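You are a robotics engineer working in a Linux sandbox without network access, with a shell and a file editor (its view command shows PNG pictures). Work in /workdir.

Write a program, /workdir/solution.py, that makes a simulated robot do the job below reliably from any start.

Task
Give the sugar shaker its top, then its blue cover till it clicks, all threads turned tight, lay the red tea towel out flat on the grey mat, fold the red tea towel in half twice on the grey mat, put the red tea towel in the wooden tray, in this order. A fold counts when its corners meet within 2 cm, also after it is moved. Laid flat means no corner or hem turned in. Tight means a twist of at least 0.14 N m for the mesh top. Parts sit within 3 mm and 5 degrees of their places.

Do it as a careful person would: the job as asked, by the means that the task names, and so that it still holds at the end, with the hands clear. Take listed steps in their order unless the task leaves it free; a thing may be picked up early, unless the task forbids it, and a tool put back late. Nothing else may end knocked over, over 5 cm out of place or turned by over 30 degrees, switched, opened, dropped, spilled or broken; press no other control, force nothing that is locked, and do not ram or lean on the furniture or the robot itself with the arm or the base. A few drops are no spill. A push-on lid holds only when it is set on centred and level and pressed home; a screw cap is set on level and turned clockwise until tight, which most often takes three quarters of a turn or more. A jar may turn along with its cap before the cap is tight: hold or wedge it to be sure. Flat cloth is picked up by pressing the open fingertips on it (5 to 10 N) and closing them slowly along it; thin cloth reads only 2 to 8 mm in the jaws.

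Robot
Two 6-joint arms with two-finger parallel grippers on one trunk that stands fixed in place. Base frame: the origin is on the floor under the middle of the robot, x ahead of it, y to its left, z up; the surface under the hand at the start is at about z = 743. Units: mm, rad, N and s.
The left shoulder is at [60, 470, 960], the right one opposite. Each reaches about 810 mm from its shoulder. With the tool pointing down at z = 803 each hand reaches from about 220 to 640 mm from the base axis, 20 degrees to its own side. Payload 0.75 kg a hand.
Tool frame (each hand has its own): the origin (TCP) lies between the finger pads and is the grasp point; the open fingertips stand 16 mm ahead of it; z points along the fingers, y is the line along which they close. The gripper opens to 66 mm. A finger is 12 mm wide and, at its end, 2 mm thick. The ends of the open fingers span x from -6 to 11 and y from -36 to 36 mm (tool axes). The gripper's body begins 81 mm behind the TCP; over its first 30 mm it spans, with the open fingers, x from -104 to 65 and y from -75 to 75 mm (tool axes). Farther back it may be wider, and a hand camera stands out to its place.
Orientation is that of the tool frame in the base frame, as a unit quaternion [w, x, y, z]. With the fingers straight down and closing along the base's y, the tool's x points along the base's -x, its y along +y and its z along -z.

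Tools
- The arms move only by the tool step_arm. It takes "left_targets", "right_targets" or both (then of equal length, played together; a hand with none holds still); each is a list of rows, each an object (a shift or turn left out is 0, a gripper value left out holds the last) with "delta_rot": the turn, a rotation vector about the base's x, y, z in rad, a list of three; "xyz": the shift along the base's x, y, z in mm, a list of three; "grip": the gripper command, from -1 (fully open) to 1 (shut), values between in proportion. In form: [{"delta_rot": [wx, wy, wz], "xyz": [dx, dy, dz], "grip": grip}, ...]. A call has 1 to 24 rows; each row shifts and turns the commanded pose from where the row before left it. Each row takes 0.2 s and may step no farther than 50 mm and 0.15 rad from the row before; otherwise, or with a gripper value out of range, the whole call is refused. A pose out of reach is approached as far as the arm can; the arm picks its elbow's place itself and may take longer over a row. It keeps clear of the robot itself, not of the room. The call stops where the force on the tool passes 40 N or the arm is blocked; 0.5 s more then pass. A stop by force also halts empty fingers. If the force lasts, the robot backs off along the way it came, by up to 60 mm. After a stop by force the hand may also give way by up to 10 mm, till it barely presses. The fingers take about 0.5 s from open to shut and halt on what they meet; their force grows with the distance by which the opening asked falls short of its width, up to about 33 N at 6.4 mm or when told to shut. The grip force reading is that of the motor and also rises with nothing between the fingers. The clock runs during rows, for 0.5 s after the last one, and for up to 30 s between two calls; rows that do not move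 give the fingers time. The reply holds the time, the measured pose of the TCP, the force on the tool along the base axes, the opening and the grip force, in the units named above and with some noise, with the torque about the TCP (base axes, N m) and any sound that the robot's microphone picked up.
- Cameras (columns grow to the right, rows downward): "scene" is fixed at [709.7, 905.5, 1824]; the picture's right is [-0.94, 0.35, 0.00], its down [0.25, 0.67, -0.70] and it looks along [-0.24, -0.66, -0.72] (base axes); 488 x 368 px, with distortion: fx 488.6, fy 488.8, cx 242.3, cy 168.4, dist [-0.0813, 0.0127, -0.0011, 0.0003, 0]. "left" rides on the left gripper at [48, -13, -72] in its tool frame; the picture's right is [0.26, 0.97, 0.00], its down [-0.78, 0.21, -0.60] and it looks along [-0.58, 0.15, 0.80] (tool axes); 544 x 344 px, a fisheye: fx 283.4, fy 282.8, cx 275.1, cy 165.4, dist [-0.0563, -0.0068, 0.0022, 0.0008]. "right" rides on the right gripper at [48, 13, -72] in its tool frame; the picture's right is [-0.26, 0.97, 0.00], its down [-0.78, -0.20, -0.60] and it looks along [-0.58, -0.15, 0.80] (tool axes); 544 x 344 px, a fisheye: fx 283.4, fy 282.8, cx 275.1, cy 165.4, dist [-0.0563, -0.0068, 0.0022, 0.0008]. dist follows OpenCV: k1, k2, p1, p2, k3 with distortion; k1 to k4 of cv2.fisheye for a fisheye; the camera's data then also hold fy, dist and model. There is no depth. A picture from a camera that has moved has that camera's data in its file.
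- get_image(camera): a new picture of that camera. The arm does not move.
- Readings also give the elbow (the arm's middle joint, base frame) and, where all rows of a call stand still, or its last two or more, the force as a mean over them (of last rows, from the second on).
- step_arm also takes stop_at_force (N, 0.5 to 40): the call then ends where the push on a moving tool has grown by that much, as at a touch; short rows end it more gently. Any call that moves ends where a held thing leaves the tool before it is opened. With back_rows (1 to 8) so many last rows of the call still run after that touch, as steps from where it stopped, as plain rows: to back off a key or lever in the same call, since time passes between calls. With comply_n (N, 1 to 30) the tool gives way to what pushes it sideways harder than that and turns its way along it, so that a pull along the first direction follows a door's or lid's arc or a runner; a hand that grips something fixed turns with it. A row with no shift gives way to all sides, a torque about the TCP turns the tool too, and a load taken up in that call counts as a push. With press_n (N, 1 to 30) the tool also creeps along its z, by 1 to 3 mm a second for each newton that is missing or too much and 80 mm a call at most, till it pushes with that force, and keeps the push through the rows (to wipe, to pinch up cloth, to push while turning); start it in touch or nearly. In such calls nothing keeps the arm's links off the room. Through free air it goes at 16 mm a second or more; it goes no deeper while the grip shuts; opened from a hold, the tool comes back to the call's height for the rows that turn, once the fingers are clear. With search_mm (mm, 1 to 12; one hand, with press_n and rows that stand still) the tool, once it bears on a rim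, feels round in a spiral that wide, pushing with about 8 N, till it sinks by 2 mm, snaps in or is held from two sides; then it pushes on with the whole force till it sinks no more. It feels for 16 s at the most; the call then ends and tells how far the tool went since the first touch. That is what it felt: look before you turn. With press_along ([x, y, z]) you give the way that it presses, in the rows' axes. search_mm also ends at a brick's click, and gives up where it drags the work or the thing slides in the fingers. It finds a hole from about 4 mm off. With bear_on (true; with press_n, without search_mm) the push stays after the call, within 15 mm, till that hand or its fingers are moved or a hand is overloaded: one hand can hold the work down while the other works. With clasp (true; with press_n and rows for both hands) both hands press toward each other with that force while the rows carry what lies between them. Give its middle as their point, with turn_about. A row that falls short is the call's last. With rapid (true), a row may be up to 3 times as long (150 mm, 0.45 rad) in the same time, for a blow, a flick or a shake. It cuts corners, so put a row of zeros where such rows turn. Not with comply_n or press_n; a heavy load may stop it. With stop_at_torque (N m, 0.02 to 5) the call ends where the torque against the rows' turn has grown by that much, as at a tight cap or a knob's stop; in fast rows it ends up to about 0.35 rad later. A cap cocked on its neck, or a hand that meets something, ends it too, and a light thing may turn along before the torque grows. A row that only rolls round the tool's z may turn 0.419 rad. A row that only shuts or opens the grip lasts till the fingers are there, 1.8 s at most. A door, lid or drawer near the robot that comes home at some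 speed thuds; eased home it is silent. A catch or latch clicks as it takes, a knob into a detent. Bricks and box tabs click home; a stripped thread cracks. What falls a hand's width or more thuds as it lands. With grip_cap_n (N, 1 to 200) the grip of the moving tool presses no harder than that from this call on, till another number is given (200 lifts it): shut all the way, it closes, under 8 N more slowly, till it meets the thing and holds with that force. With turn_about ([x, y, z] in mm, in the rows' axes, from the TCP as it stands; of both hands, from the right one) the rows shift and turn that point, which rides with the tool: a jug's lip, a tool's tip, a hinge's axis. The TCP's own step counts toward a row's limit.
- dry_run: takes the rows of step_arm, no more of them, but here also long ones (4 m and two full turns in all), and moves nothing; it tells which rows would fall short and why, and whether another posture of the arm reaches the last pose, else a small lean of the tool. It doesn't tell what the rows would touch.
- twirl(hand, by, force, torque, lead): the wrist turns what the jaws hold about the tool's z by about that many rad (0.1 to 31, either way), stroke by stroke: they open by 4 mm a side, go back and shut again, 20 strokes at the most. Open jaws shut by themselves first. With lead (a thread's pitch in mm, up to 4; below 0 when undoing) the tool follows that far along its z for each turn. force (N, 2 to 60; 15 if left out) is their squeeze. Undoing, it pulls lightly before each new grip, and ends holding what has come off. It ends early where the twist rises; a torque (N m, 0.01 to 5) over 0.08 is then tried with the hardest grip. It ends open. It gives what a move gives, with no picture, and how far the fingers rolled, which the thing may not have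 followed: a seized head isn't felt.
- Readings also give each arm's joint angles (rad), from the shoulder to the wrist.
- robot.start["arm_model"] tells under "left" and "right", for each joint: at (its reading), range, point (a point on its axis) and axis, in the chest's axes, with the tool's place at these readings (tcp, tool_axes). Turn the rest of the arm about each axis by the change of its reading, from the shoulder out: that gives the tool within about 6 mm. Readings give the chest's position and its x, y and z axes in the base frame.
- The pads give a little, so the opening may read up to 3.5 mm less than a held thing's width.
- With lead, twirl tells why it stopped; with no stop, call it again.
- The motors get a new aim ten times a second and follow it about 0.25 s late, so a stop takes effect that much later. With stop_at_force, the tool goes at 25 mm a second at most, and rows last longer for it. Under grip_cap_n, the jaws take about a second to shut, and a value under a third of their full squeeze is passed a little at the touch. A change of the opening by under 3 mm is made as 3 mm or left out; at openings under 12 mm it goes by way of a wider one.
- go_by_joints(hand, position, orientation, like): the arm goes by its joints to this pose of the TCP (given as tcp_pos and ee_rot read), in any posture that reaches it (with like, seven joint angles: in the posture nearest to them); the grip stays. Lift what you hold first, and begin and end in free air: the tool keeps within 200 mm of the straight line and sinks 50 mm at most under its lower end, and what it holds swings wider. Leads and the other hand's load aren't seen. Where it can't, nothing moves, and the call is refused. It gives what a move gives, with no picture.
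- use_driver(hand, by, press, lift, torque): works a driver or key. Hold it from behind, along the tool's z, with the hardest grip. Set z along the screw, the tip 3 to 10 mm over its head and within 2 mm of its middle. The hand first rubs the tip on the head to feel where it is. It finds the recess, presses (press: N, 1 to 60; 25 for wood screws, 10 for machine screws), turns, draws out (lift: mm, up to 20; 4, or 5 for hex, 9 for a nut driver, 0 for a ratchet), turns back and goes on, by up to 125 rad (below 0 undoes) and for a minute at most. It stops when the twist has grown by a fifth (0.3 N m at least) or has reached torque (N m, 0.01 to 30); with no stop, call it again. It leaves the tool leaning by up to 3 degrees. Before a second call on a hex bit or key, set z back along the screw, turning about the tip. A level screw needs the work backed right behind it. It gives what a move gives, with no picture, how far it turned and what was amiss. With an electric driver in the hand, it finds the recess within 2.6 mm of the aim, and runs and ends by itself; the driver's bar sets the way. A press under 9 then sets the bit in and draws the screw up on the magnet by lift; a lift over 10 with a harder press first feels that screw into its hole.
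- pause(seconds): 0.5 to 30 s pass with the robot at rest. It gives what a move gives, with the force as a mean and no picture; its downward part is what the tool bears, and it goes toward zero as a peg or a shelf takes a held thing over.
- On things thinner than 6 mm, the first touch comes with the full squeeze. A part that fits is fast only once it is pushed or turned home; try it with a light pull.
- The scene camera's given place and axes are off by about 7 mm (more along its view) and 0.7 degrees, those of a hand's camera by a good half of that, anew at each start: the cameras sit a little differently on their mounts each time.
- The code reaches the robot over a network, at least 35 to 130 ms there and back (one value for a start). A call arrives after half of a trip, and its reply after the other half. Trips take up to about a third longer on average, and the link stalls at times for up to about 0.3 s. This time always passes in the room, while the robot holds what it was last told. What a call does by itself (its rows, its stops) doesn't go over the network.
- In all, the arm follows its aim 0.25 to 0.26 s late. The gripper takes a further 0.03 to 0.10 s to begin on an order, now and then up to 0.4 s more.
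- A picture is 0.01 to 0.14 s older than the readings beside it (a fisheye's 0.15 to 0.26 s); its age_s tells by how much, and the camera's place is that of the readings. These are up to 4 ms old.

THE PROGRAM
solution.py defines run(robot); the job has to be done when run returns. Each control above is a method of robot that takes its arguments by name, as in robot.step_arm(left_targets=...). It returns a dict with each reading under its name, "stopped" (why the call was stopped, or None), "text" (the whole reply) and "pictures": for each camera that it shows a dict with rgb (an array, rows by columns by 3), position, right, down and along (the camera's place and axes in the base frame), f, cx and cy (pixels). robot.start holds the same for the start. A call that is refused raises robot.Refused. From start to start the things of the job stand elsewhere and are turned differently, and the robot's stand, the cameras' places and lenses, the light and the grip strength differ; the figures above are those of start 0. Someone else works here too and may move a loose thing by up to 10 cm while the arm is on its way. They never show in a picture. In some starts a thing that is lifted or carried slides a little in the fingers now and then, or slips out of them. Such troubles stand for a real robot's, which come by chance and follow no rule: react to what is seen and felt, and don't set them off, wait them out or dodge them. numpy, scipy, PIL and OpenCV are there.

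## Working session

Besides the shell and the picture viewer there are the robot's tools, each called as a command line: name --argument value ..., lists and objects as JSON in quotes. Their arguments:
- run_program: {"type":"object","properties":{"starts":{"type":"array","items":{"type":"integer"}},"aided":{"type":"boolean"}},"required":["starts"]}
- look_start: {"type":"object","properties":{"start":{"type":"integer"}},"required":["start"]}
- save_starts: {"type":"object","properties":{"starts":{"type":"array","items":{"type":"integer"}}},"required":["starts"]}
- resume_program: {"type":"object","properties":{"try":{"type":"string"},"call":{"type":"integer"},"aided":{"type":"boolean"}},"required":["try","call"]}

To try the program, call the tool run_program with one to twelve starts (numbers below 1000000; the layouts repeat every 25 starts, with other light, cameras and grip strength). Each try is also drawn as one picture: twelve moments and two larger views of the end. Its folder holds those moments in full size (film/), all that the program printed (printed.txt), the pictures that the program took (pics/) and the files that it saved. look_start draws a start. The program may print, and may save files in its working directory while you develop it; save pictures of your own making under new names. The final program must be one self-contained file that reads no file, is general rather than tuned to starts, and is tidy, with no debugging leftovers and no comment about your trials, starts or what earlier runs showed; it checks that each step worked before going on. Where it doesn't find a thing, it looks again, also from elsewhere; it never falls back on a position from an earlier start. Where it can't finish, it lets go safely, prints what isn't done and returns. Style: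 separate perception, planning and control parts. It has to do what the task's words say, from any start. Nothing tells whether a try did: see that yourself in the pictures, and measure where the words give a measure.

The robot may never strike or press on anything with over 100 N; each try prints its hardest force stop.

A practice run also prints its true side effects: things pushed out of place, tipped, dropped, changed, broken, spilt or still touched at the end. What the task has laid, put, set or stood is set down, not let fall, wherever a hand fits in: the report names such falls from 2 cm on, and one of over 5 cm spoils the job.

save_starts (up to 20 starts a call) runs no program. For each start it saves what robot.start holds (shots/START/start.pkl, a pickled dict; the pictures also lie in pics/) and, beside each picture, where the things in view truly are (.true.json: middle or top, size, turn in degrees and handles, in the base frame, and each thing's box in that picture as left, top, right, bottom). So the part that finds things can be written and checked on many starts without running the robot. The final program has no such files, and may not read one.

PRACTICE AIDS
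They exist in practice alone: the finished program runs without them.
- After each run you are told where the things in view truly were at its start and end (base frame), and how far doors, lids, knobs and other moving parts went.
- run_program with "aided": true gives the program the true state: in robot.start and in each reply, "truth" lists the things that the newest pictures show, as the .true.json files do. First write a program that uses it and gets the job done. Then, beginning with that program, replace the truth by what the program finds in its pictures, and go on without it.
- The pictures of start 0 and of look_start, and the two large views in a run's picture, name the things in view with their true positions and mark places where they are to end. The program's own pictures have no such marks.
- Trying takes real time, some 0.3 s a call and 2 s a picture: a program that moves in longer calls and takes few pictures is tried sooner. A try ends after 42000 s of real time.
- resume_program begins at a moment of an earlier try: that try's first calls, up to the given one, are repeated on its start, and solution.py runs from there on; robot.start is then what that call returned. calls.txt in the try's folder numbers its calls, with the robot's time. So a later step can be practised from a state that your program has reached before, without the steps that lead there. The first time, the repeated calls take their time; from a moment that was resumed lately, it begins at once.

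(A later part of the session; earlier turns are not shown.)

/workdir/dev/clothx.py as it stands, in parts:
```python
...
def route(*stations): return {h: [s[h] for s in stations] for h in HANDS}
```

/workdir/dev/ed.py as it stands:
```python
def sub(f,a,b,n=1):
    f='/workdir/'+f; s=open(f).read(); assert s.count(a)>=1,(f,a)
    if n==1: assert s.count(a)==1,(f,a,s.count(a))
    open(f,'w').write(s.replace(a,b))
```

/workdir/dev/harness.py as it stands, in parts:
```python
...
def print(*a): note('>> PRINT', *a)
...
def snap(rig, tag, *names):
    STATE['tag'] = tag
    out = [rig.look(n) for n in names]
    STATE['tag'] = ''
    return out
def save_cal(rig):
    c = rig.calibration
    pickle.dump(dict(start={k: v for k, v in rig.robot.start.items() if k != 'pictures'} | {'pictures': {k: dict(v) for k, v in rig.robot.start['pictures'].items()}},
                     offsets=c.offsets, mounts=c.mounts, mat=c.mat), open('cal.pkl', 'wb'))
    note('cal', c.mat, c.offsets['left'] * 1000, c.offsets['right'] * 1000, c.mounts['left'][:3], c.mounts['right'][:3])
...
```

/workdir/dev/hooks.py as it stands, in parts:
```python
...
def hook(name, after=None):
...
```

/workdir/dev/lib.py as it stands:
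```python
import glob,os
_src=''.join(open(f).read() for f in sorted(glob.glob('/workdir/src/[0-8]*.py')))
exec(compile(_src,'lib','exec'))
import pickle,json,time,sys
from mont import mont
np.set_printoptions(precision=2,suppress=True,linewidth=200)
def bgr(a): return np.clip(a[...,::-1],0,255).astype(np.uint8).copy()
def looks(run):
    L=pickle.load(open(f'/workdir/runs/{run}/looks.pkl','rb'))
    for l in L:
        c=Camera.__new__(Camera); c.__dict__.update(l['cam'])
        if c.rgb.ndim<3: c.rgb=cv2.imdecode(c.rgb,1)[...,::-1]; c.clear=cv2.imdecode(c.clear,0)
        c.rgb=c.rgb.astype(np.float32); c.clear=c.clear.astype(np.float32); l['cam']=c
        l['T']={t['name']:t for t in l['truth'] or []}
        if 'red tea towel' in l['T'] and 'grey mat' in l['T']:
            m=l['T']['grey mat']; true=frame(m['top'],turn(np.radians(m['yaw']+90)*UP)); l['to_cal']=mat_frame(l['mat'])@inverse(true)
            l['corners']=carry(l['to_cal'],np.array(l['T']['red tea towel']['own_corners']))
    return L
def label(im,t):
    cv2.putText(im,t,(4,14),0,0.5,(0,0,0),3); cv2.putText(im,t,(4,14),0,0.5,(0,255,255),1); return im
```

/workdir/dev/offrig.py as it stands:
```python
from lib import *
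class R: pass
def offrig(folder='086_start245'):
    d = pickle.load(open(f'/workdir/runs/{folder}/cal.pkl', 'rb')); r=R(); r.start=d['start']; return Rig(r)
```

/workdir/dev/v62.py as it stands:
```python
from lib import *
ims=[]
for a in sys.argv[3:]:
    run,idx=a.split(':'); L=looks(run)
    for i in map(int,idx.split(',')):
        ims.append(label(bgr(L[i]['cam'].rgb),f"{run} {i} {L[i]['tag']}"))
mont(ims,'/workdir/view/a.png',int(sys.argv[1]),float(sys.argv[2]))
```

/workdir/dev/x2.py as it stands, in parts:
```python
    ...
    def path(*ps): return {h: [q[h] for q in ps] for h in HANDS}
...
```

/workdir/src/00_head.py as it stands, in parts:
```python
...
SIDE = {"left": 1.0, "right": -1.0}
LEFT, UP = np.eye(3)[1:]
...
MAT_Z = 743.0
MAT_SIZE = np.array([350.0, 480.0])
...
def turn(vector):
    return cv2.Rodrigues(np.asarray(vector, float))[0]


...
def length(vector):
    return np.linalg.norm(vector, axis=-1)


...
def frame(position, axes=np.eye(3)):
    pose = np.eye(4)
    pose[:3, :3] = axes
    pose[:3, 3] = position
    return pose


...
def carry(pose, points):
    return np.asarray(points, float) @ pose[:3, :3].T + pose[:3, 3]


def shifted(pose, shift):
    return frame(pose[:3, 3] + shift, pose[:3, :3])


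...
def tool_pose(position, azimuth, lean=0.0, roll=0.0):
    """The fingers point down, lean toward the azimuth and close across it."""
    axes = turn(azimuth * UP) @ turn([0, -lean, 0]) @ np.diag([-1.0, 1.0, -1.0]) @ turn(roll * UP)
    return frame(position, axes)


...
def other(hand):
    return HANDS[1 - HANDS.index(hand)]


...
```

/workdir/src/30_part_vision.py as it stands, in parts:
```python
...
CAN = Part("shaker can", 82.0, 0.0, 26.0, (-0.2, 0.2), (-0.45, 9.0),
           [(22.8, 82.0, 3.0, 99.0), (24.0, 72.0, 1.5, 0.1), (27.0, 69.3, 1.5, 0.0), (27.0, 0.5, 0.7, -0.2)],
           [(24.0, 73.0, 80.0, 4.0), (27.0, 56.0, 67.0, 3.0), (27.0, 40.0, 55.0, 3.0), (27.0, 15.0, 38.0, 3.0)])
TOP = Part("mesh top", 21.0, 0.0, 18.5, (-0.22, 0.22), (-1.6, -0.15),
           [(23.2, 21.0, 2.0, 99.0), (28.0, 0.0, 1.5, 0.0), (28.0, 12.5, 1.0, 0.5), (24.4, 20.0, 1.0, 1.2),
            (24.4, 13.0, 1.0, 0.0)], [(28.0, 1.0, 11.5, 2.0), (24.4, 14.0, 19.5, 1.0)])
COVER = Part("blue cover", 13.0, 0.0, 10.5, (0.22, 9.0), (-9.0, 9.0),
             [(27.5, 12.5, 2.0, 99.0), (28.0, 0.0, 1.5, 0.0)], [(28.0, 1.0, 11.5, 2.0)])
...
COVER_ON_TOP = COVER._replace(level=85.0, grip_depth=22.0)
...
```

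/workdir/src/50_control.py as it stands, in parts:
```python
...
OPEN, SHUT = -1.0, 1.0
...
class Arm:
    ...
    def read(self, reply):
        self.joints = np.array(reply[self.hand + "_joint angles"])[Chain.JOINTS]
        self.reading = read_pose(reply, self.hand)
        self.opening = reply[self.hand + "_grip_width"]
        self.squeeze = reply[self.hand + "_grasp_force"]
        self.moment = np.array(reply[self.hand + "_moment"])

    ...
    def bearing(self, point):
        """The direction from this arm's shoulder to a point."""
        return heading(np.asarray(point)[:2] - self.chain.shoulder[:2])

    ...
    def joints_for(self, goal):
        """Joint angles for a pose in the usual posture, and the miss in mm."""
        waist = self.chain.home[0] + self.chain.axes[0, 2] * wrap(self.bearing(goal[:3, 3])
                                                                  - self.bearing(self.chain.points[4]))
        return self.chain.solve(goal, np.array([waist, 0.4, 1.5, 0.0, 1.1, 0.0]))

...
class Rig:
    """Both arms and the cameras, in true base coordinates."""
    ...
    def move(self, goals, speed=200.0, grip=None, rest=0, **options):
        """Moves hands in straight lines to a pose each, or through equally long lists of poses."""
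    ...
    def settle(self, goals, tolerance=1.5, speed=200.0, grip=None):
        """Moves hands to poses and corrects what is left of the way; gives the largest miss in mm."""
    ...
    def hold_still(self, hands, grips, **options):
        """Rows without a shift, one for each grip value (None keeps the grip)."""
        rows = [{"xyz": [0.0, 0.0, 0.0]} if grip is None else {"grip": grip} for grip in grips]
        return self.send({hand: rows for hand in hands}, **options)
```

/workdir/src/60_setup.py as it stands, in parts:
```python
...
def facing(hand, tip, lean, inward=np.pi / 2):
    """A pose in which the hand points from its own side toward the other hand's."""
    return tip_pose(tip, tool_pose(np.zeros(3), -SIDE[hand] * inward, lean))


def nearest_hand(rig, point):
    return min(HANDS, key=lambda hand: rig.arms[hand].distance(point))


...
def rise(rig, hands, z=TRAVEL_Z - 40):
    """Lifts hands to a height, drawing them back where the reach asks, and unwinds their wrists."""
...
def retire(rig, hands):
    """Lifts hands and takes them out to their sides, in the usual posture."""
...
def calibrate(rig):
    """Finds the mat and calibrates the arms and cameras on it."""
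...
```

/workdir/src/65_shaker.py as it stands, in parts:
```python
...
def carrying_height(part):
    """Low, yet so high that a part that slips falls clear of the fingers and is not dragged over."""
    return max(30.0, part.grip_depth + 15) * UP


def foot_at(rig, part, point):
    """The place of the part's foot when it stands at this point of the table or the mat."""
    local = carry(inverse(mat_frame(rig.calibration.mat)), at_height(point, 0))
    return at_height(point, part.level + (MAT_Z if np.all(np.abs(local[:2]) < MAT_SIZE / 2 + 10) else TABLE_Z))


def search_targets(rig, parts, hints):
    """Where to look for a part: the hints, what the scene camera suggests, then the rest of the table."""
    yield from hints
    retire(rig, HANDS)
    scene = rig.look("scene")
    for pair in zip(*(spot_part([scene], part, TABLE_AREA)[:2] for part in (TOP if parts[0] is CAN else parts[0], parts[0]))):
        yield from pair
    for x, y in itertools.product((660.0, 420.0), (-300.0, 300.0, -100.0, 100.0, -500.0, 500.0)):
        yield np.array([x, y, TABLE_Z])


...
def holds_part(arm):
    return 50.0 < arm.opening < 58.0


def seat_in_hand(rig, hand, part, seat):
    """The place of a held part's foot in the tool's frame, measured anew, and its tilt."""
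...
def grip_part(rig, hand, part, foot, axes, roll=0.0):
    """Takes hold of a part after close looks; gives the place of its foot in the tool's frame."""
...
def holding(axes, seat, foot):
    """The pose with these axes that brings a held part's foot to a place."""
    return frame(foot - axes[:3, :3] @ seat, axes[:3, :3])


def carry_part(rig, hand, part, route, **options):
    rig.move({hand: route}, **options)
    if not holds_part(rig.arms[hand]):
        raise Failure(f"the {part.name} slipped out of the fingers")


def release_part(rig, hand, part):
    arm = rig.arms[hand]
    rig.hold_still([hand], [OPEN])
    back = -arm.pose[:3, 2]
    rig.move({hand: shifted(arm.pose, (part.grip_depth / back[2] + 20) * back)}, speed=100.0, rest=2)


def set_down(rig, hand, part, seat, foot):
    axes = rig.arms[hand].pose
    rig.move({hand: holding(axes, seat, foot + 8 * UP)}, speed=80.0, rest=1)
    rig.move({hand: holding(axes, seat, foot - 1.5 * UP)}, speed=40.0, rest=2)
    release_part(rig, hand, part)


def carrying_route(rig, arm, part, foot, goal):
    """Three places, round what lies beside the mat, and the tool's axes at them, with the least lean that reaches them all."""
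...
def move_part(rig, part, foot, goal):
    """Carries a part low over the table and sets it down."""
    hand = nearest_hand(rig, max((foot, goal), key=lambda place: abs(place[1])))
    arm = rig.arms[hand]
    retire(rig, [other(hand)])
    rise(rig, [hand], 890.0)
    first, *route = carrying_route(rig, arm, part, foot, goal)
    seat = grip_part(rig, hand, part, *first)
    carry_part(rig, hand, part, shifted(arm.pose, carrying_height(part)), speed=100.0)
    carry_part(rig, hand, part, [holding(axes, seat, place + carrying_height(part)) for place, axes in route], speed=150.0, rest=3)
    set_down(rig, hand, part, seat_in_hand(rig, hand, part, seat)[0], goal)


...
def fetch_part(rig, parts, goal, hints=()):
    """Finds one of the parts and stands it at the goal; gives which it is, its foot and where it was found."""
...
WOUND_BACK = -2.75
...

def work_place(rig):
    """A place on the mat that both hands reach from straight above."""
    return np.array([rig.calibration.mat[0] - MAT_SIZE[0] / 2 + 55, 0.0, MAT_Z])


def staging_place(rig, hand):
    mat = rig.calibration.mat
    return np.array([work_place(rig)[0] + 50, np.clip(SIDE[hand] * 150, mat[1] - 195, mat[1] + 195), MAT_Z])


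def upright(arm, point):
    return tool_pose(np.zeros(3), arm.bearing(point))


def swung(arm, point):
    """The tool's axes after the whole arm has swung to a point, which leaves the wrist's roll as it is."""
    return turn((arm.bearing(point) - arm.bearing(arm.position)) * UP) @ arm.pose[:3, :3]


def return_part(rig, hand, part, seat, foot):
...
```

View /workdir/view/a.png

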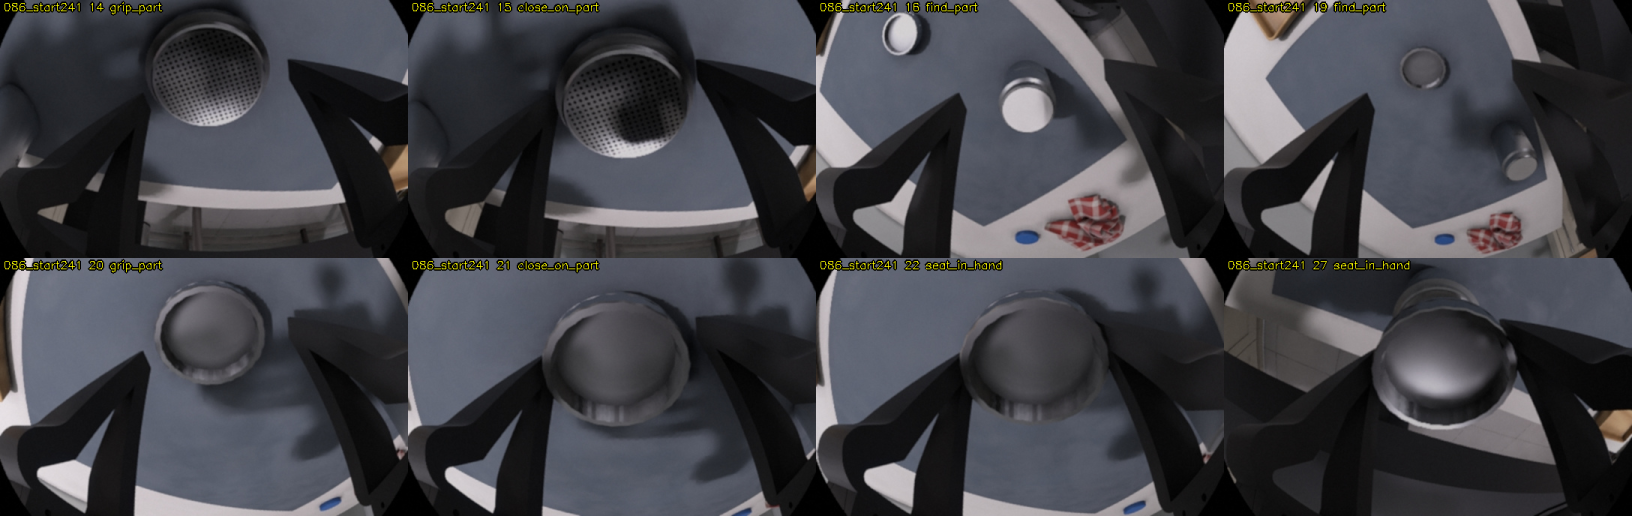

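```bash
cd /workdir && sed -n 1,162p src/00_head.py | grep -v '^$' | sed -n 1,125p
```

```text
"""Assemble the sugar shaker, then spread, fold and put away the red tea towel."""
import collections
import contextlib
import copy
import itertools
import re
import cv2
import numpy as np
from scipy.optimize import least_squares
from scipy.spatial.transform import Rotation
HANDS = ("left", "right")
SIDE = {"left": 1.0, "right": -1.0}
LEFT, UP = np.eye(3)[1:]
# Sizes of the things and heights of the surfaces, in mm.
TABLE_Z = 740.0
MAT_Z = 743.0
MAT_SIZE = np.array([350.0, 480.0])
TABLE_AREA = (220.0, 860.0, -720.0, 700.0)
TOWEL_SIZE = np.array([280.0, 410.0])
PLAID_PERIOD = 39.0
TRAY_SIZE = np.array([280.0, 220.0])
TRAY_FLOOR_Z = 745.0
TRAY_RIM_Z = 765.0
# The hand, in the tool's frame: the point between the fingertips, one finger from its inner face outward,
# and balls (centre and radius) that enclose the whole.
TIP = np.array([3.0, 0.0, 15.0])
FINGER_HULL = np.array([[-3, -1, 15], [10, -1, 15], [10, 3, 15], [-3, 3, 15], [-10, -1, -60], [22, -1, -55],
                        [24, 14, -25], [28, 26, -45], [30, 29, -70], [-10, -1, -80]], float)
HAND_BALLS = np.array([[0, 25, -5, 28], [0, -25, -5, 28], [0, 35, -45, 38], [0, -35, -45, 38], [0, 45, -95, 48],
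                       [0, -45, -95, 48], [-75, 0, -105, 52], [50, 0, -85, 42], [0, 0, -150, 60]], float)
class Failure(Exception):
    """A step could not be finished."""
# ======================================================================================
# Geometry
# ======================================================================================
def turn(vector):
    return cv2.Rodrigues(np.asarray(vector, float))[0]
def turn_vector(matrix):
    return Rotation.from_matrix(matrix).as_rotvec()
def unit(vector):
    vector = np.asarray(vector, float)
    return vector / np.maximum(np.linalg.norm(vector, axis=-1, keepdims=True), 1e-9)
def length(vector):
    return np.linalg.norm(vector, axis=-1)
def heading(vector):
    return float(np.arctan2(vector[1], vector[0]))
def level_direction(angle):
    return np.array([np.cos(angle), np.sin(angle), 0.0])
def wrap(angle):
    return (angle + np.pi) % (2 * np.pi) - np.pi
def at_height(point, z):
    return np.array([point[0], point[1], z], float)
def frame(position, axes=np.eye(3)):
    pose = np.eye(4)
    pose[:3, :3] = axes
    pose[:3, 3] = position
    return pose
def inverse(pose):
    return frame(-pose[:3, :3].T @ pose[:3, 3], pose[:3, :3].T)
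def carry(pose, points):
    return np.asarray(points, float) @ pose[:3, :3].T + pose[:3, 3]
def shifted(pose, shift):
    return frame(pose[:3, 3] + shift, pose[:3, :3])
def blend(start, end, share):
    axes = turn(share * turn_vector(end[:3, :3] @ start[:3, :3].T)) @ start[:3, :3]
    return frame(start[:3, 3] + share * (end[:3, 3] - start[:3, 3]), axes)
def pose_gap(start, end):
    """Distance and angle between two poses."""
    return length(end[:3, 3] - start[:3, 3]), length(turn_vector(end[:3, :3] @ start[:3, :3].T))
def tool_pose(position, azimuth, lean=0.0, roll=0.0):
    """The fingers point down, lean toward the azimuth and close across it."""
    axes = turn(azimuth * UP) @ turn([0, -lean, 0]) @ np.diag([-1.0, 1.0, -1.0]) @ turn(roll * UP)
    return frame(position, axes)
def tip_pose(tip, axes):
    """The pose with these axes that puts the fingertips at a point."""
    return frame(np.asarray(tip, float) - axes[:3, :3] @ TIP, axes[:3, :3])
def other(hand):
    return HANDS[1 - HANDS.index(hand)]
class Chain:
    """Kinematics of one arm."""
    JOINTS = [0, 1, 3, 4, 5, 6]
    STRAIGHTEST_ELBOW = 0.45
    def __init__(self, model, chest):
        self.home = np.array(model["at"])[self.JOINTS]
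        self.points = np.array(model["point"])[self.JOINTS] + chest
        self.axes = unit(np.array(model["axis"])[self.JOINTS])
        self.limits = np.array(model["range"])[self.JOINTS].T
        self.limits[0, 2] = self.STRAIGHTEST_ELBOW
        tool_axes = Rotation.from_matrix(np.array(model["tool_axes"]).T).as_matrix()
        self.tool = frame(np.array(model["tcp"]) + chest, tool_axes)
        self.shoulder = self.points[1]
    def links(self, joints):
        """The tool's pose and, for each joint, its axis and a point on it."""
        pose, axes, points = np.eye(4), [], []
        for axis, point, angle in zip(self.axes, self.points, joints - self.home):
            axes.append(pose[:3, :3] @ axis)
            points.append(carry(pose, point))
            rotation = turn(axis * angle)
            pose = pose @ frame(point - rotation @ point, rotation)
        return pose @ self.tool, np.array(axes), np.array(points)
    def pose(self, joints):
        return self.links(joints)[0]
    def solve(self, goal, joints):
        """Joint angles near the given ones that reach the goal, and the miss in mm."""
        for _ in range(40):
            pose, axes, points = self.links(joints)
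            error = np.r_[goal[:3, 3] - pose[:3, 3], 200 * turn_vector(goal[:3, :3] @ pose[:3, :3].T)]
            if length(error) < 0.05:
                break
            jacobian = np.hstack([np.cross(axes, pose[:3, 3] - points), 200 * axes])
            step = np.linalg.solve(jacobian @ jacobian.T + 25 * np.eye(6), jacobian @ error)
            joints = np.clip(joints + step * min(1.0, 0.4 / np.abs(step).max()), *self.limits)
        return joints, length(error)
```

```bash
cd /workdir/dev && cat > /tmp/t.py <<'EOF'
import sys; sys.path.insert(0,'/workdir/dev')
from offrig import *
rig=offrig()
for x in (433,483):
 for h,a in rig.arms.items():
  for roll in (0,np.pi/2,-np.pi/2):
    p=facing(h,[x,0,880],np.pi/2)@frame([0,0,0],turn(roll*UP)); j,m=a.joints_for(p); print(x,h,round(roll,1),j.round(2).tolist(),round(m,2))
EOF
python3 /tmp/t.py
```

```text
433 left 0 [0.6, 0.84, 1.62, 2.06, 1.21, -2.55] 0.01
433 left 1.6 [0.6, 0.84, 1.62, -1.08, -1.21, -0.98] 0.02
433 left -1.6 [0.6, 0.84, 1.62, 2.06, 1.21, -0.98] 0.01
433 right 0 [0.6, 0.84, 1.62, 2.06, 1.21, -2.55] 0.01
433 right 1.6 [0.6, 0.84, 1.62, 2.06, 1.21, -0.98] 0.01
433 right -1.6 [0.6, 0.84, 1.62, -1.08, -1.21, -0.98] 0.02
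483 left 0 [0.54, 0.94, 1.4, 1.96, 1.19, -2.41] 0.0
483 left 1.6 [0.54, 0.94, 1.4, -1.18, -1.19, -0.84] 0.0
483 left -1.6 [0.54, 0.94, 1.4, 1.96, 1.19, -0.84] 0.0
483 right 0 [0.54, 0.94, 1.4, 1.97, 1.19, -2.41] 0.0
483 right 1.6 [0.54, 0.94, 1.4, 1.96, 1.19, -0.84] 0.0
483 right -1.6 [0.54, 0.94, 1.4, -1.18, -1.19, -0.84] 0.0
```

```bash
cd /workdir && python3 - <<'EOF'
import sys; sys.path.insert(0,'dev')
from ed import sub
f='src/65_shaker.py'
sub(f,'''def search_targets(rig, parts, hints):''','''def work_place(rig):
    """A place on the mat that both hands reach from straight above."""
    return np.array([rig.calibration.mat[0] - MAT_SIZE[0] / 2 + 55, 0.0, MAT_Z])


def staging_place(rig, hand):
    mat = rig.calibration.mat
    return np.array([work_place(rig)[0] + 50, np.clip(SIDE[hand] * 150, mat[1] - 195, mat[1] + 195), MAT_Z])


def relay_place(rig):
    return work_place(rig) + [115.0, 0.0, 0.0]


def upright(arm, point):
    return tool_pose(np.zeros(3), arm.bearing(point))


def search_targets(rig, parts, hints):''')
s=open(f).read()
i=s.rindex('def work_place'); j=s.index('def swung')
open(f,'w').write(s[:i]+s[j:])
sub(f,'''    """Carries a part low over the table and sets it down."""
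    hand = nearest_hand(rig, max((foot, goal), key=lambda place: abs(place[1])))
    arm = rig.arms[hand]
    retire(rig, [other(hand)])
    rise(rig, [hand], 890.0)
    first, *route = carrying_route(rig, arm, part, foot, goal)
    seat = grip_part(rig, hand, part, *first)
    carry_part(rig, hand, part, shifted(arm.pose, carrying_height(part)), speed=100.0)
    carry_part(rig, hand, part, [holding(axes, seat, place + carrying_height(part)) for place, axes in route], speed=150.0, rest=3)
    set_down(rig, hand, part, seat_in_hand(rig, hand, part, seat)[0], goal)
''','''    """Carries a part low over the table, or over the can if that is in the way, and sets it down; both hands may take a turn."""
    if foot[1] * goal[1] < 0 and min(abs(foot[1]), abs(goal[1])) > 25:
        relay = foot_at(rig, part, relay_place(rig))
        move_part(rig, part, foot, relay)
        foot = relay
    hand = nearest_hand(rig, max((foot, goal), key=lambda place: abs(place[1])))
    arm = rig.arms[hand]
    retire(rig, [other(hand)])
    rise(rig, [hand], 890.0)
    first, *route = carrying_route(rig, arm, part, foot, goal)
    passes_can = part in (TOP, COVER) and length(np.linspace(route[0][0], [foot, goal]) - work_place(rig)).min() < 75
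    height = (COVER_ON_TOP.level + 25) * UP if passes_can else carrying_height(part)
    seat = grip_part(rig, hand, part, *first)
    carry_part(rig, hand, part, shifted(arm.pose, height), speed=100.0)
    carry_part(rig, hand, part, [holding(axes, seat, place + height) for place, axes in route], speed=150.0, rest=3)
    set_down(rig, hand, part, seat_in_hand(rig, hand, part, seat)[0], goal)


def turn_over(rig, hand, part, seat):
    """Passes a part that is held upside down to the other hand, which stands it on the mat; gives its foot."""
    giver, taker, place = rig.arms[hand], rig.arms[other(hand)], relay_place(rig)
    carry_part(rig, hand, part, [shifted(giver.pose, 110 * UP), facing(hand, place + 150 * UP, np.pi / 2)], speed=150.0, rest=2)
    axes = tool_pose(np.zeros(3), SIDE[hand] * np.pi / 2, np.pi / 2, SIDE[hand] * np.pi / 2)
    grip = holding(axes, seat, carry(giver.pose, seat - part.height * UP))
    rig.settle({taker.hand: [shifted(grip, -gap * axes[:3, 2]) for gap in (150, 45)]}, grip=OPEN)
    rig.move({taker.hand: grip}, speed=60.0, rest=1)
    rig.hold_still([taker.hand], [SHUT, None])
    keeper = taker if holds_part(taker) else giver
    release_part(rig, other(keeper.hand), part)
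    retire(rig, [other(keeper.hand)])
    carry_part(rig, keeper.hand, part, holding(upright(keeper, place), seat, place + 110 * UP), speed=150.0)
    set_down(rig, keeper.hand, part, seat, place)
    return place
''')
EOF
cat > dev/s6.py <<'EOF'
LIMIT = 700
for _n in ('move_part', 'turn_over'): hook(_n)
_hs = Rig.hold_still
def _hold(self, hands, grips, **k):
    flip = sys._getframe(1).f_code.co_name == 'turn_over'
    if flip: snap(self, 'flip', hands[0], 'scene')
    return _hs(self, hands, grips, **k)
Rig.hold_still = _hold
def experiment(robot):
    rig = Rig(robot); calibrate(rig); save_cal(rig)
    _, can, home = fetch_part(rig, [CAN], work_place(rig))
    for hand, part in (('right', TOP), ('left', COVER)):
        hints = [home] if part is TOP else []
        for k in range(3):
            foot = fetch_part(rig, [part], staging_place(rig, hand), hints)[1]
            if k == 2: break
            seat = grip_part(rig, hand, part, foot, upright(rig.arms[hand], foot), WOUND_BACK * (part is TOP))
            snap(rig, 'held', hand)
            hints = [turn_over(rig, hand, part, seat)]
EOF
dev/build.sh hooks hooks2 s6
```

```text
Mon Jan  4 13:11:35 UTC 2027
```

run_program --starts '[300,301,302,303,304,338]' --aided true

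```text
start 300: the program ran to its end; ended at 690 s after 494 calls; force stops 2, the hardest at 67 N; side effects: shaker cover is still touched; picture: runs/123_start300/film.png
truly, at the start (base frame, mm): shaker can middle [610.0, -385.0, 781.0], turned -101.0 degrees; mesh top middle [704.0, -457.0, 750.0], turned -82.0 degrees; blue cover middle [725.0, 241.0, 746.0], turned -55.0 degrees; red tea towel middle [428.0, 341.0, 762.0], its own corners [[390.0, 315.0, 742.0], [424.0, 227.0, 741.0], [496.0, 242.0, 770.0], [512.0, 443.0, 741.0]], 26% lying open; grey mat top [443.0, -60.0, 743.0], turned -90.0 degrees; linen tray top [399.0, -454.0, 745.0], turned -86.0 degrees; tea towel middle [68.0, 948.0, 913.0], its own corners [[-46.0, 781.0, 911.0], [-41.0, 783.0, 913.0], [-42.0, 790.0, 914.0], [-42.0, 794.0, 916.0]], 26% lying open
truly, at the end (base frame, mm): shaker can middle [323.0, -1.0, 784.0], turned -48.0 degrees; mesh top middle [376.0, -148.0, 753.0], turned 109.0 degrees; blue cover middle [415.0, 37.0, 862.0], turned 77.0 degrees; red tea towel middle [428.0, 341.0, 762.0], its own corners [[390.0, 315.0, 742.0], [424.0, 227.0, 741.0], [496.0, 242.0, 770.0], [512.0, 443.0, 741.0]], 26% lying open; grey mat top [443.0, -60.0, 743.0], turned -90.0 degrees; linen tray top [399.0, -454.0, 745.0], turned -86.0 degrees
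EXC Failure('the robot refused a call: it found no way there; nothing moved')

start 301: the program ran to its end; ended at 623 s after 391 calls; force stops 1, the hardest at 47 N; side effects: none; picture: runs/123_start301/film.png
truly, at the start (base frame, mm): shaker can middle [684.0, -273.0, 781.0], turned -67.0 degrees; mesh top middle [651.0, -395.0, 750.0], turned -125.0 degrees; blue cover middle [712.0, 242.0, 746.0], turned -71.0 degrees; red tea towel middle [428.0, 441.0, 762.0], its own corners [[390.0, 415.0, 742.0], [424.0, 327.0, 741.0], [496.0, 342.0, 770.0], [512.0, 543.0, 741.0]], 26% lying open; grey mat top [443.0, 40.0, 743.0], turned -90.0 degrees; linen tray top [411.0, -356.0, 745.0], turned -89.0 degrees; wooden tray middle [411.0, -356.0, 752.0], turned -89.0 degrees
truly, at the end (base frame, mm): shaker can middle [322.0, -4.0, 784.0], turned -25.0 degrees; mesh top middle [368.0, -155.0, 753.0], turned -50.0 degrees; blue cover middle [306.0, 60.0, 749.0], turned 141.0 degrees; red tea towel middle [428.0, 441.0, 762.0], its own corners [[390.0, 415.0, 742.0], [424.0, 327.0, 741.0], [496.0, 342.0, 770.0], [512.0, 543.0, 741.0]], 26% lying open; grey mat top [443.0, 40.0, 743.0], turned -90.0 degrees; linen tray top [411.0, -356.0, 745.0], turned -89.0 degrees; wooden tray middle [411.0, -356.0, 752.0], turned -89.0 degrees
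EXC Failure('the robot refused a call: it found no way there; nothing moved')

start 302: the program ran to its end; ended at 611 s after 374 calls; force stops 0; side effects: shaker cover is still touched; picture: runs/123_start302/film.png
truly, at the start (base frame, mm): shaker can middle [715.0, -313.0, 781.0], turned -80.0 degrees; mesh top middle [632.0, -450.0, 750.0], turned -73.0 degrees; blue cover middle [704.0, 202.0, 746.0], turned -128.0 degrees; red tea towel middle [428.0, 341.0, 762.0], its own corners [[390.0, 315.0, 742.0], [424.0, 227.0, 741.0], [496.0, 242.0, 770.0], [512.0, 443.0, 741.0]], 26% lying open; grey mat top [443.0, -60.0, 743.0], turned -90.0 degrees; linen tray top [414.0, -475.0, 745.0], turned -89.0 degrees; wooden tray middle [414.0, -475.0, 752.0], turned -89.0 degrees; tea towel middle [68.0, 948.0, 913.0], its own corners [[-46.0, 781.0, 911.0], [-41.0, 783.0, 913.0], [-42.0, 790.0, 914.0], [-42.0, 794.0, 916.0]], 26% lying open
truly, at the end (base frame, mm): 
EXC Failure('the blue cover slipped out of the fingers')

start 303: the program ran to its end; ended at 700 s after 423 calls; force stops 0; side effects: shaker cover is still touched; picture: runs/123_start303/film.png
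truly, at the start (base frame, mm): shaker can middle [628.0, -388.0, 781.0], turned -90.0 degrees; mesh top middle [660.0, -479.0, 750.0], turned -121.0 degrees; blue cover middle [702.0, 242.0, 746.0], turned -70.0 degrees; red tea towel middle [428.0, 341.0, 762.0], its own corners [[390.0, 316.0, 742.0], [424.0, 228.0, 741.0], [496.0, 242.0, 770.0], [512.0, 443.0, 741.0]], 26% lying open; grey mat top [443.0, -60.0, 743.0], turned -90.0 degrees; linen tray top [422.0, -446.0, 745.0], turned -89.0 degrees; tea towel middle [68.0, 948.0, 913.0], its own corners [[-46.0, 781.0, 911.0], [-41.0, 783.0, 913.0], [-42.0, 790.0, 914.0], [-42.0, 794.0, 916.0]], 26% lying open
truly, at the end (base frame, mm): shaker can middle [322.0, 2.0, 784.0], turned -37.0 degrees; mesh top middle [373.0, -151.0, 753.0], turned -40.0 degrees; blue cover middle [330.0, -197.0, 750.0], turned 46.0 degrees; red tea towel middle [428.0, 341.0, 762.0], its own corners [[390.0, 316.0, 742.0], [424.0, 228.0, 741.0], [496.0, 242.0, 770.0], [512.0, 443.0, 741.0]], 26% lying open; grey mat top [443.0, -60.0, 743.0], turned -90.0 degrees; linen tray top [422.0, -446.0, 745.0], turned -89.0 degrees; wooden tray middle [422.0, -446.0, 752.0], turned -89.0 degrees
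EXC KeyboardInterrupt('time')

start 304: the program ran to its end; ended at 701 s after 425 calls; force stops 0; side effects: none; picture: runs/123_start304/film.png
truly, at the start (base frame, mm): shaker can middle [657.0, -384.0, 781.0], turned -100.0 degrees; mesh top middle [618.0, -460.0, 750.0], turned -96.0 degrees; blue cover middle [580.0, 264.0, 746.0], turned -94.0 degrees; red tea towel middle [428.0, 341.0, 762.0], its own corners [[390.0, 315.0, 742.0], [424.0, 227.0, 741.0], [496.0, 242.0, 770.0], [512.0, 443.0, 741.0]], 26% lying open; grey mat top [443.0, -60.0, 743.0], turned -90.0 degrees; linen tray top [414.0, -473.0, 745.0], turned -92.0 degrees; tea towel middle [68.0, 948.0, 913.0], its own corners [[-46.0, 781.0, 911.0], [-41.0, 783.0, 913.0], [-42.0, 790.0, 914.0], [-42.0, 794.0, 916.0]], 26% lying open; wooden tray middle [414.0, -473.0, 752.0], turned -92.0 degrees
truly, at the end (base frame, mm): shaker can middle [323.0, 3.0, 784.0], turned -51.0 degrees; mesh top middle [372.0, -149.0, 753.0], turned -3.0 degrees; blue cover middle [321.0, -131.0, 756.0], turned 130.0 degrees; red tea towel middle [428.0, 341.0, 762.0], its own corners [[390.0, 315.0, 742.0], [424.0, 227.0, 741.0], [496.0, 242.0, 770.0], [512.0, 443.0, 741.0]], 26% lying open; grey mat top [443.0, -60.0, 743.0], turned -90.0 degrees; linen tray top [414.0, -473.0, 745.0], turned -92.0 degrees; wooden tray middle [414.0, -473.0, 752.0], turned -92.0 degrees
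EXC KeyboardInterrupt('time')

start 338: the program ran to its end; ended at 702 s after 401 calls; force stops 0; side effects: shaker top on the floor; picture: runs/123_start338/film.png
truly, at the start (base frame, mm): shaker can middle [654.0, -431.0, 781.0], turned -89.0 degrees; mesh top middle [773.0, -417.0, 750.0], turned -102.0 degrees; blue cover middle [660.0, 257.0, 746.0], turned -61.0 degrees; red tea towel middle [478.0, 291.0, 762.0], its own corners [[440.0, 266.0, 742.0], [474.0, 178.0, 741.0], [546.0, 192.0, 770.0], [562.0, 393.0, 741.0]], 26% lying open; grey mat top [493.0, -110.0, 743.0], turned -90.0 degrees; linen tray top [463.0, -532.0, 745.0], turned -91.0 degrees; wooden tray middle [463.0, -532.0, 752.0], turned -91.0 degrees
truly, at the end (base frame, mm): shaker can middle [372.0, 1.0, 784.0], turned -36.0 degrees; blue cover middle [660.0, 257.0, 746.0], turned -61.0 degrees; red tea towel middle [478.0, 291.0, 762.0], its own corners [[440.0, 266.0, 742.0], [474.0, 178.0, 741.0], [546.0, 192.0, 770.0], [562.0, 393.0, 741.0]], 26% lying open; grey mat top [493.0, -110.0, 743.0], turned -90.0 degrees; linen tray top [463.0, -532.0, 745.0], turned -91.0 degrees; tea towel middle [118.0, 898.0, 913.0], its own corners [[4.0, 731.0, 911.0], [9.0, 733.0, 913.0], [8.0, 740.0, 914.0], [8.0, 744.0, 916.0]], 26% lying open
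EXC KeyboardInterrupt('time')
```

```bash
cd /workdir; for s in 300 301 302 303 304 338; do echo == $s; grep -E '>>|flip|STOP' runs/123_start$s/log.txt | grep -v 'scene flip' | sed 's/| towel.*//; s/ F\[.*STOP/ STOP/' | cut -c1-150 | head -16; done
```

```text
== 300
[54 74s] >> < move_part 
[81 112s] >> < move_part 
[101 141s] look 18 left flip can [323, -1, 784] y-48 t0 | top [437, -5, 890] y-180 t89 | cover [725, 241, 746] y-55 t0 
[115 169s] >> < turn_over 
[130 197s] >> < move_part FAILED the mesh top is not where it was
[130 197s] >> < move_part FAILED the mesh top is not where it was
[130 197s] >> PRINT Setback: the mesh top is not where it was
[162 246s] >> < move_part 
[182 275s] >> < move_part 
[202 304s] look 42 left flip can [323, -1, 784] y-48 t0 | top [441, -5, 893] y180 t88 | cover [725, 241, 746] y-55 t0 
[214 334s] >> < turn_over 
[245 381s] >> < move_part 
[264 408s] >> < move_part 
[290 441s] >> < move_part 
[307 465s] look 64 right flip can [323, -1, 784] y-48 t0 | top [376, -147, 753] y109 t180 | cover [440, 4, 882] y-5 t89 
[410 568s]    . step_arm  [24] 2.9s l p[399.7, 620.4, 665.5] STOP:stopped in row 10 (left hand): the arm was blocked (forearm on something outside); t
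== 301
[52 72s] >> < move_part 
[71 99s] >> < move_part 
[88 124s] look 16 left flip can [322, -4, 784] y-25 t0 | top [435, -13, 892] y178 t88 | cover [712, 242, 746] y-71 t0 
[101 153s] >> < turn_over 
[109 163s] >> < move_part FAILED the mesh top is not where it was
[109 163s] >> < move_part FAILED the mesh top is not where it was
[109 163s] >> PRINT Setback: the mesh top is not where it was
[140 211s] >> < move_part 
[156 234s] >> < move_part 
[173 259s] look 37 left flip can [322, -4, 784] y-25 t0 | top [438, -14, 891] y178 t89 | cover [712, 242, 746] y-71 t0 
[186 289s] >> < turn_over 
[201 317s] >> < move_part FAILED the mesh top is not where it was
[201 317s] >> < move_part FAILED the mesh top is not where it was
[201 317s] >> PRINT Setback: the mesh top is not where it was
[214 333s] >> < move_part FAILED the mesh top is not where it was
[214 333s] >> < move_part FAILED the mesh top is not where it was
== 302
[34 47s] >> < move_part FAILED the shaker can is not where it was
[34 47s] >> PRINT Setback: the shaker can is not where it was
[64 94s] >> < move_part 
[87 126s] >> < move_part 
[106 154s] look 22 left flip can [324, 0, 784] y-22 t0 | top [440, -8, 890] y-179 t89 | cover [704, 202, 746] y-128 t0 
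[118 185s] >> < turn_over 
[139 228s] >> < move_part FAILED the mesh top is not where it was
[139 228s] >> < move_part FAILED the mesh top is not where it was
[139 228s] >> PRINT Setback: the mesh top is not where it was
[216 362s] >> < move_part 
[224 376s] >> < move_part FAILED the fingers did not get round the mesh top
[224 376s] >> PRINT Setback: the fingers did not get round the mesh top
[247 404s] >> < move_part 
[266 432s] look 69 left flip can [324, 0, 784] y-22 t0 | top [440, -8, 893] y-178 t89 | cover [704, 202, 746] y-128 t0 
[279 463s] >> < turn_over 
[308 515s] >> < move_part 
== 303
[52 72s] >> < move_part 
[75 106s] >> < move_part 
[94 134s] look 18 left flip can [322, 2, 784] y-37 t0 | top [439, -5, 891] y180 t88 | cover [702, 242, 746] y-70 t0 
[106 161s] >> < turn_over 
[121 189s] >> < move_part FAILED the mesh top is not where it was
[121 189s] >> < move_part FAILED the mesh top is not where it was
[121 189s] >> PRINT Setback: the mesh top is not where it was
[153 241s] >> < move_part 
[170 267s] >> < move_part 
[187 293s] look 42 left flip can [322, 2, 784] y-37 t0 | top [439, -6, 891] y-180 t88 | cover [702, 242, 746] y-70 t0 
[199 322s] >> < turn_over 
[229 369s] >> < move_part 
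[246 395s] >> < move_part 
[257 410s] >> < move_part FAILED the blue cover is not where it was
[257 410s] >> PRINT Setback: the blue cover is not where it was
[277 436s] >> < move_part 
== 304
[45 62s] >> < move_part 
[60 82s]    . step_arm  [2] 1.8s r p[619.6, -462.3, 789.9] STOP:stopped in row 2 (right hand): the held thing left the tool; the commanded pose is now
[60 82s] >> < move_part FAILED the mesh top slipped out of the fingers
[60 82s] >> PRINT Setback: the mesh top slipped out of the fingers
[84 114s] >> < move_part 
[105 144s] look 18 left flip can [323, 3, 784] y-51 t0 | top [437, -7, 893] y-180 t89 | cover [580, 264, 746] y-94 t0 
[117 175s] >> < turn_over 
[193 313s] >> < move_part 
[210 337s] >> < move_part 
[227 362s] look 54 left flip can [323, 3, 784] y-51 t0 | top [440, -6, 892] y-178 t89 | cover [580, 264, 746] y-94 t0 
[240 394s] >> < turn_over 
[261 438s] >> < move_part FAILED the mesh top is not where it was
[261 438s] >> < move_part FAILED the mesh top is not where it was
[261 438s] >> PRINT Setback: the mesh top is not where it was
[331 562s]    . step_arm  [14] 2.1s l p[401.6, 155.7, 793.3] STOP:stopped in row 5 (left hand): the held thing left the tool; the commanded pose is no
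[331 562s] >> < move_part FAILED the mesh top slipped out of the fingers
== 338
[47 66s] >> < move_part 
[60 85s] >> < move_part FAILED the fingers did not get round the mesh top
[60 85s] >> PRINT Setback: the fingers did not get round the mesh top
[80 114s] >> < move_part 
[97 140s] look 17 left flip can [372, 1, 784] y-36 t0 | top [487, -5, 889] y178 t88 | cover [660, 257, 746] y-61 t0 
[111 171s] >> < turn_over 
[187 309s] >> PRINT Setback: the mesh top was not found
[261 446s] >> PRINT Setback: the mesh top was not found
[335 582s] >> PRINT Setback: the mesh top was not found
```

```bash
cd /workdir && awk -F'[][ ]' '$2>=93 && $2<=113' runs/123_start338/log.txt | sed 's/| towel.*//; s/ F\[[^]]*\] M\[[^]]*\]//' | cut -c1-300;  awk -F'[][ ]' '$2>=303 && $2<=325' runs/123_start300/log.txt | sed 's/| towel.*//; s/ F\[[^]]*\] M\[[^]]*\]//' | cut -c1-300; cd dev; python3 v62.py 4 0.75 123_start300:18,19,20,21,22,23,64,65
```

```text
[93 136s]    . step_arm  [18] 5.1s l p[497.8, 59.7, 893.6] w66.0 g0.0 
[94 137s]    . step_arm  [3] 1.5s l p[497.6, 56.6, 895.9] w66.0 g0.1 
[95 139s]    . step_arm  [5] 1.8s l p[498.6, 12.3, 896.5] w66.0 g0.0 
[96 140s]    . pause {'seconds': 0.5} [] 1.2s l p[498.6, 12.3, 896.4] w66.0 g0.0 r p[484.9, -10.5, 888.8] F[2.5, 0.5, 1.1] M[0.08, -0.04, 0.14] w54.3 g32.7 
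[97 140s] look 17 left flip can [372, 1, 784] y-36 t0 | top [487, -5, 889] y178 t88 | cover [660, 257, 746] y-61 t0 
[98 140s] look 18 scene flip can [372, 1, 784] y-36 t0 | top [487, -5, 889] y178 t88 | cover [660, 257, 746] y-61 t0 
[99 142s]    . step_arm  [2] 2.1s l p[499.1, 12.2, 895.1] w54.6 g33.5 
[100 143s]    . step_arm  [1] 1.0s r p[485.0, -10.3, 888.6] w66.0 g0.0 
[101 148s]    . step_arm  [24] 5.7s r p[488.0, -478.9, 905.4] w66.0 g0.0 
[102 151s]    . step_arm  [12] 3.4s r p[505.8, -677.6, 907.1] w66.0 g0.1 
[103 152s]    . step_arm  [1] 0.9s r p[506.2, -677.2, 916.3] w66.0 g0.1 
[104 156s]    . step_arm  [17] 4.9s r p[346.4, -601.8, 1026.8] w66.0 g0.1 
[105 161s]    . step_arm  [21] 6.6s l p[371.3, 131.8, 822.5] w54.6 g33.3 
[106 162s]    . step_arm  [24] 1.1s l p[371.6, 132.2, 822.5] w54.6 g33.2 left hand out of reach, approached as far as the arm can: row 1 (row 1: joint 5 at its end (1 is at the shoulder); short by 11.0 mm and 0.017 rad) 
[107 163s]    . step_arm  [10] 1.0s l p[371.3, 132.0, 822.5] w54.6 g33.1 left hand out of reach, approached as far as the arm can: row 1 (row 1: joint 5 at its end (1 is at the shoulder); short by 21.0 mm and 0.14 rad) 
[108 167s]    . step_arm  [24] 5.5s l p[334.2, 94.7, 834.3] w54.6 g32.7 left hand out of reach, approached as far as the arm can: row 18 (row 18: joint 5 at its end (1 is at the shoulder); short by 22.0 mm and 0.14 rad) 
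[109 168s]    . step_arm  [22] 1.2s l p[334.4, 93.6, 838.2] w54.6 g32.2 left hand out of reach, approached as far as the arm can: row 1 (row 1: joint 5 at its end (1 is at the shoulder); short by 21.0 mm and 0.14 rad) 
[110 170s]    . step_arm  [1] 1.3s l p[334.4, 93.6, 838.3] w65.7 g0.0 heard: thud 
[111 171s]    . step_arm  [5] 1.5s l p[326.6, 79.5, 850.5] w65.7 g0.1 
[111 171s] >> < turn_over 
[112 172s]    . step_arm  [2] 0.9s l p[329.3, 75.6, 868.6] w65.7 g0.0 left hand out of reach, approached as far as the arm can: row 1 (row 1: joint 5 at its end (1 is at the shoulder); short by 21.0 mm and 0.035 rad) 
[113 176s]    . step_arm  [15] 2.4s l p[435.3, 102.3, 942.2] w65.7 g0.1 
[303 462s]    . step_arm  [3] 1.4s r p[436.1, -54.0, 884.0] w65.6 g0.1 
[304 463s]    . step_arm  [3] 1.2s r p[435.7, -53.9, 884.9] w65.6 g0.2 
[305 464s]    . step_arm  [5] 1.9s r p[432.0, -9.5, 887.2] w65.6 g0.0 
[306 465s]    . pause {'seconds': 0.5} [] 1.1s l p[438.9, 12.8, 882.1] w54.8 g25.4 r p[432.0, -9.5, 887.2] F[-7.3, -4.4, 2.4] M[0.12, -0.05, 0.13] w65.6 g0.2 
[307 465s] look 64 right flip can [323, -1, 784] y-48 t0 | top [376, -147, 753] y109 t180 | cover [440, 4, 882] y-5 t89 
[308 465s] look 65 scene flip can [323, -1, 784] y-48 t0 | top [376, -147, 753] y109 t180 | cover [440, 4, 882] y-5 t89 
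[309 467s]    . step_arm  [2] 1.4s r p[432.4, -9.5, 884.1] w53.7 g25.4 
[310 468s]    . step_arm  [1] 1.1s l p[439.8, 12.4, 882.9] w65.9 g0.0 
[311 483s]    . step_arm  [24] 14.0s l p[441.1, 490.6, 888.2] w65.9 g0.1 
[312 485s]    . step_arm  [24] 2.2s l p[439.4, 641.4, 884.9] w65.9 g0.0 left hand out of reach, approached as far as the arm can: row 8 (row 8: joint 5 at its end (1 is at the shoulder); short by 10.0 mm and 0.0 rad) 
[313 486s]    . step_arm  [24] 0.9s l p[439.6, 642.4, 885.4] w65.9 g0.1 left hand out of reach, approached as far as the arm can: row 1 (row 1: joint 5 at its end (1 is at the shoulder); short by 19.0 mm and 0.105 rad) 
[314 487s]    . step_arm  [24] 0.9s l p[438.0, 645.8, 884.2] w65.9 g0.0 left hand out of reach, approached as far as the arm can: row 1 (row 1: joint 5 at its end (1 is at the shoulder); short by 6.0 mm and 0.017 rad) 
[315 487s]    . step_arm  [24] 0.9s l p[436.4, 643.9, 882.9] w65.9 g0.2 left hand out of reach, approached as far as the arm can: row 1 (row 1: joint 5 at its end (1 is at the shoulder); short by 17.0 mm and 0.122 rad) 
[316 488s]    . step_arm  [24] 0.9s l p[435.3, 628.4, 871.5] w65.9 g0.1 left hand out of reach, approached as far as the arm can: row 1 (row 1: joint 5 at its end (1 is at the shoulder); short by 7.0 mm and 0.052 rad) 
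[317 489s]    . step_arm  [24] 0.9s l p[433.3, 617.2, 866.6] w65.9 g0.2 left hand out of reach, approached as far as the arm can: row 1 (row 1: joint 5 at its end (1 is at the shoulder); short by 17.0 mm and 0.105 rad) 
[318 490s]    . step_arm  [24] 0.8s l p[432.3, 612.9, 865.4] w65.9 g0.1 left hand out of reach, approached as far as the arm can: row 1 (row 1: joint 5 at its end (1 is at the shoulder); short by 21.0 mm and 0.122 rad) 
[319 490s]    . step_arm  [24] 0.8s l p[429.6, 606.6, 862.6] w65.9 g0.1 left hand out of reach, approached as far as the arm can: row 1 (row 1: joint 5 at its end (1 is at the shoulder); short by 20.0 mm and 0.122 rad) 
[320 491s]    . step_arm  [24] 1.2s l p[428.7, 601.1, 861.2] w65.9 g0.1 left hand out of reach, approached as far as the arm can: row 1 (row 1: joint 5 at its end (1 is at the shoulder); short by 21.0 mm and 0.122 rad) 
[321 492s]    . step_arm  [24] 0.8s l p[426.1, 594.7, 858.5] w65.9 g0.0 left hand out of reach, approached as far as the arm can: row 1 (row 1: joint 5 at its end (1 is at the shoulder); short by 20.0 mm and 0.122 rad) 
[322 493s]    . step_arm  [24] 0.8s l p[425.6, 592.3, 862.0] w65.9 g0.1 left hand out of reach, approached as far as the arm can: row 1 (row 1: joint 5 at its end (1 is at the shoulder); short by 12.0 mm and 0.07 rad) 
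[323 494s]    . step_arm  [24] 0.9s l p[425.7, 588.4, 864.8] w65.9 g0.1 left hand out of reach, approached as far as the arm can: row 1 (row 1: joint 5 at its end (1 is at the shoulder); short by 22.0 mm and 0.122 rad) 
[324 494s]    . step_arm  [24] 0.9s l p[425.0, 584.8, 866.2] w65.9 g0.0 left hand out of reach, approached as far as the arm can: row 1 (row 1: joint 5 at its end (1 is at the shoulder); short by 22.0 mm and 0.122 rad) 
[325 495s]    . step_arm  [24] 0.8s l p[424.5, 578.7, 865.1] w65.9 g0.1 left hand out of reach, approached as far as the arm can: row 1 (row 1: joint 5 at its end (1 is at the shoulder); short by 22.0 mm and 0.122 rad) 
```

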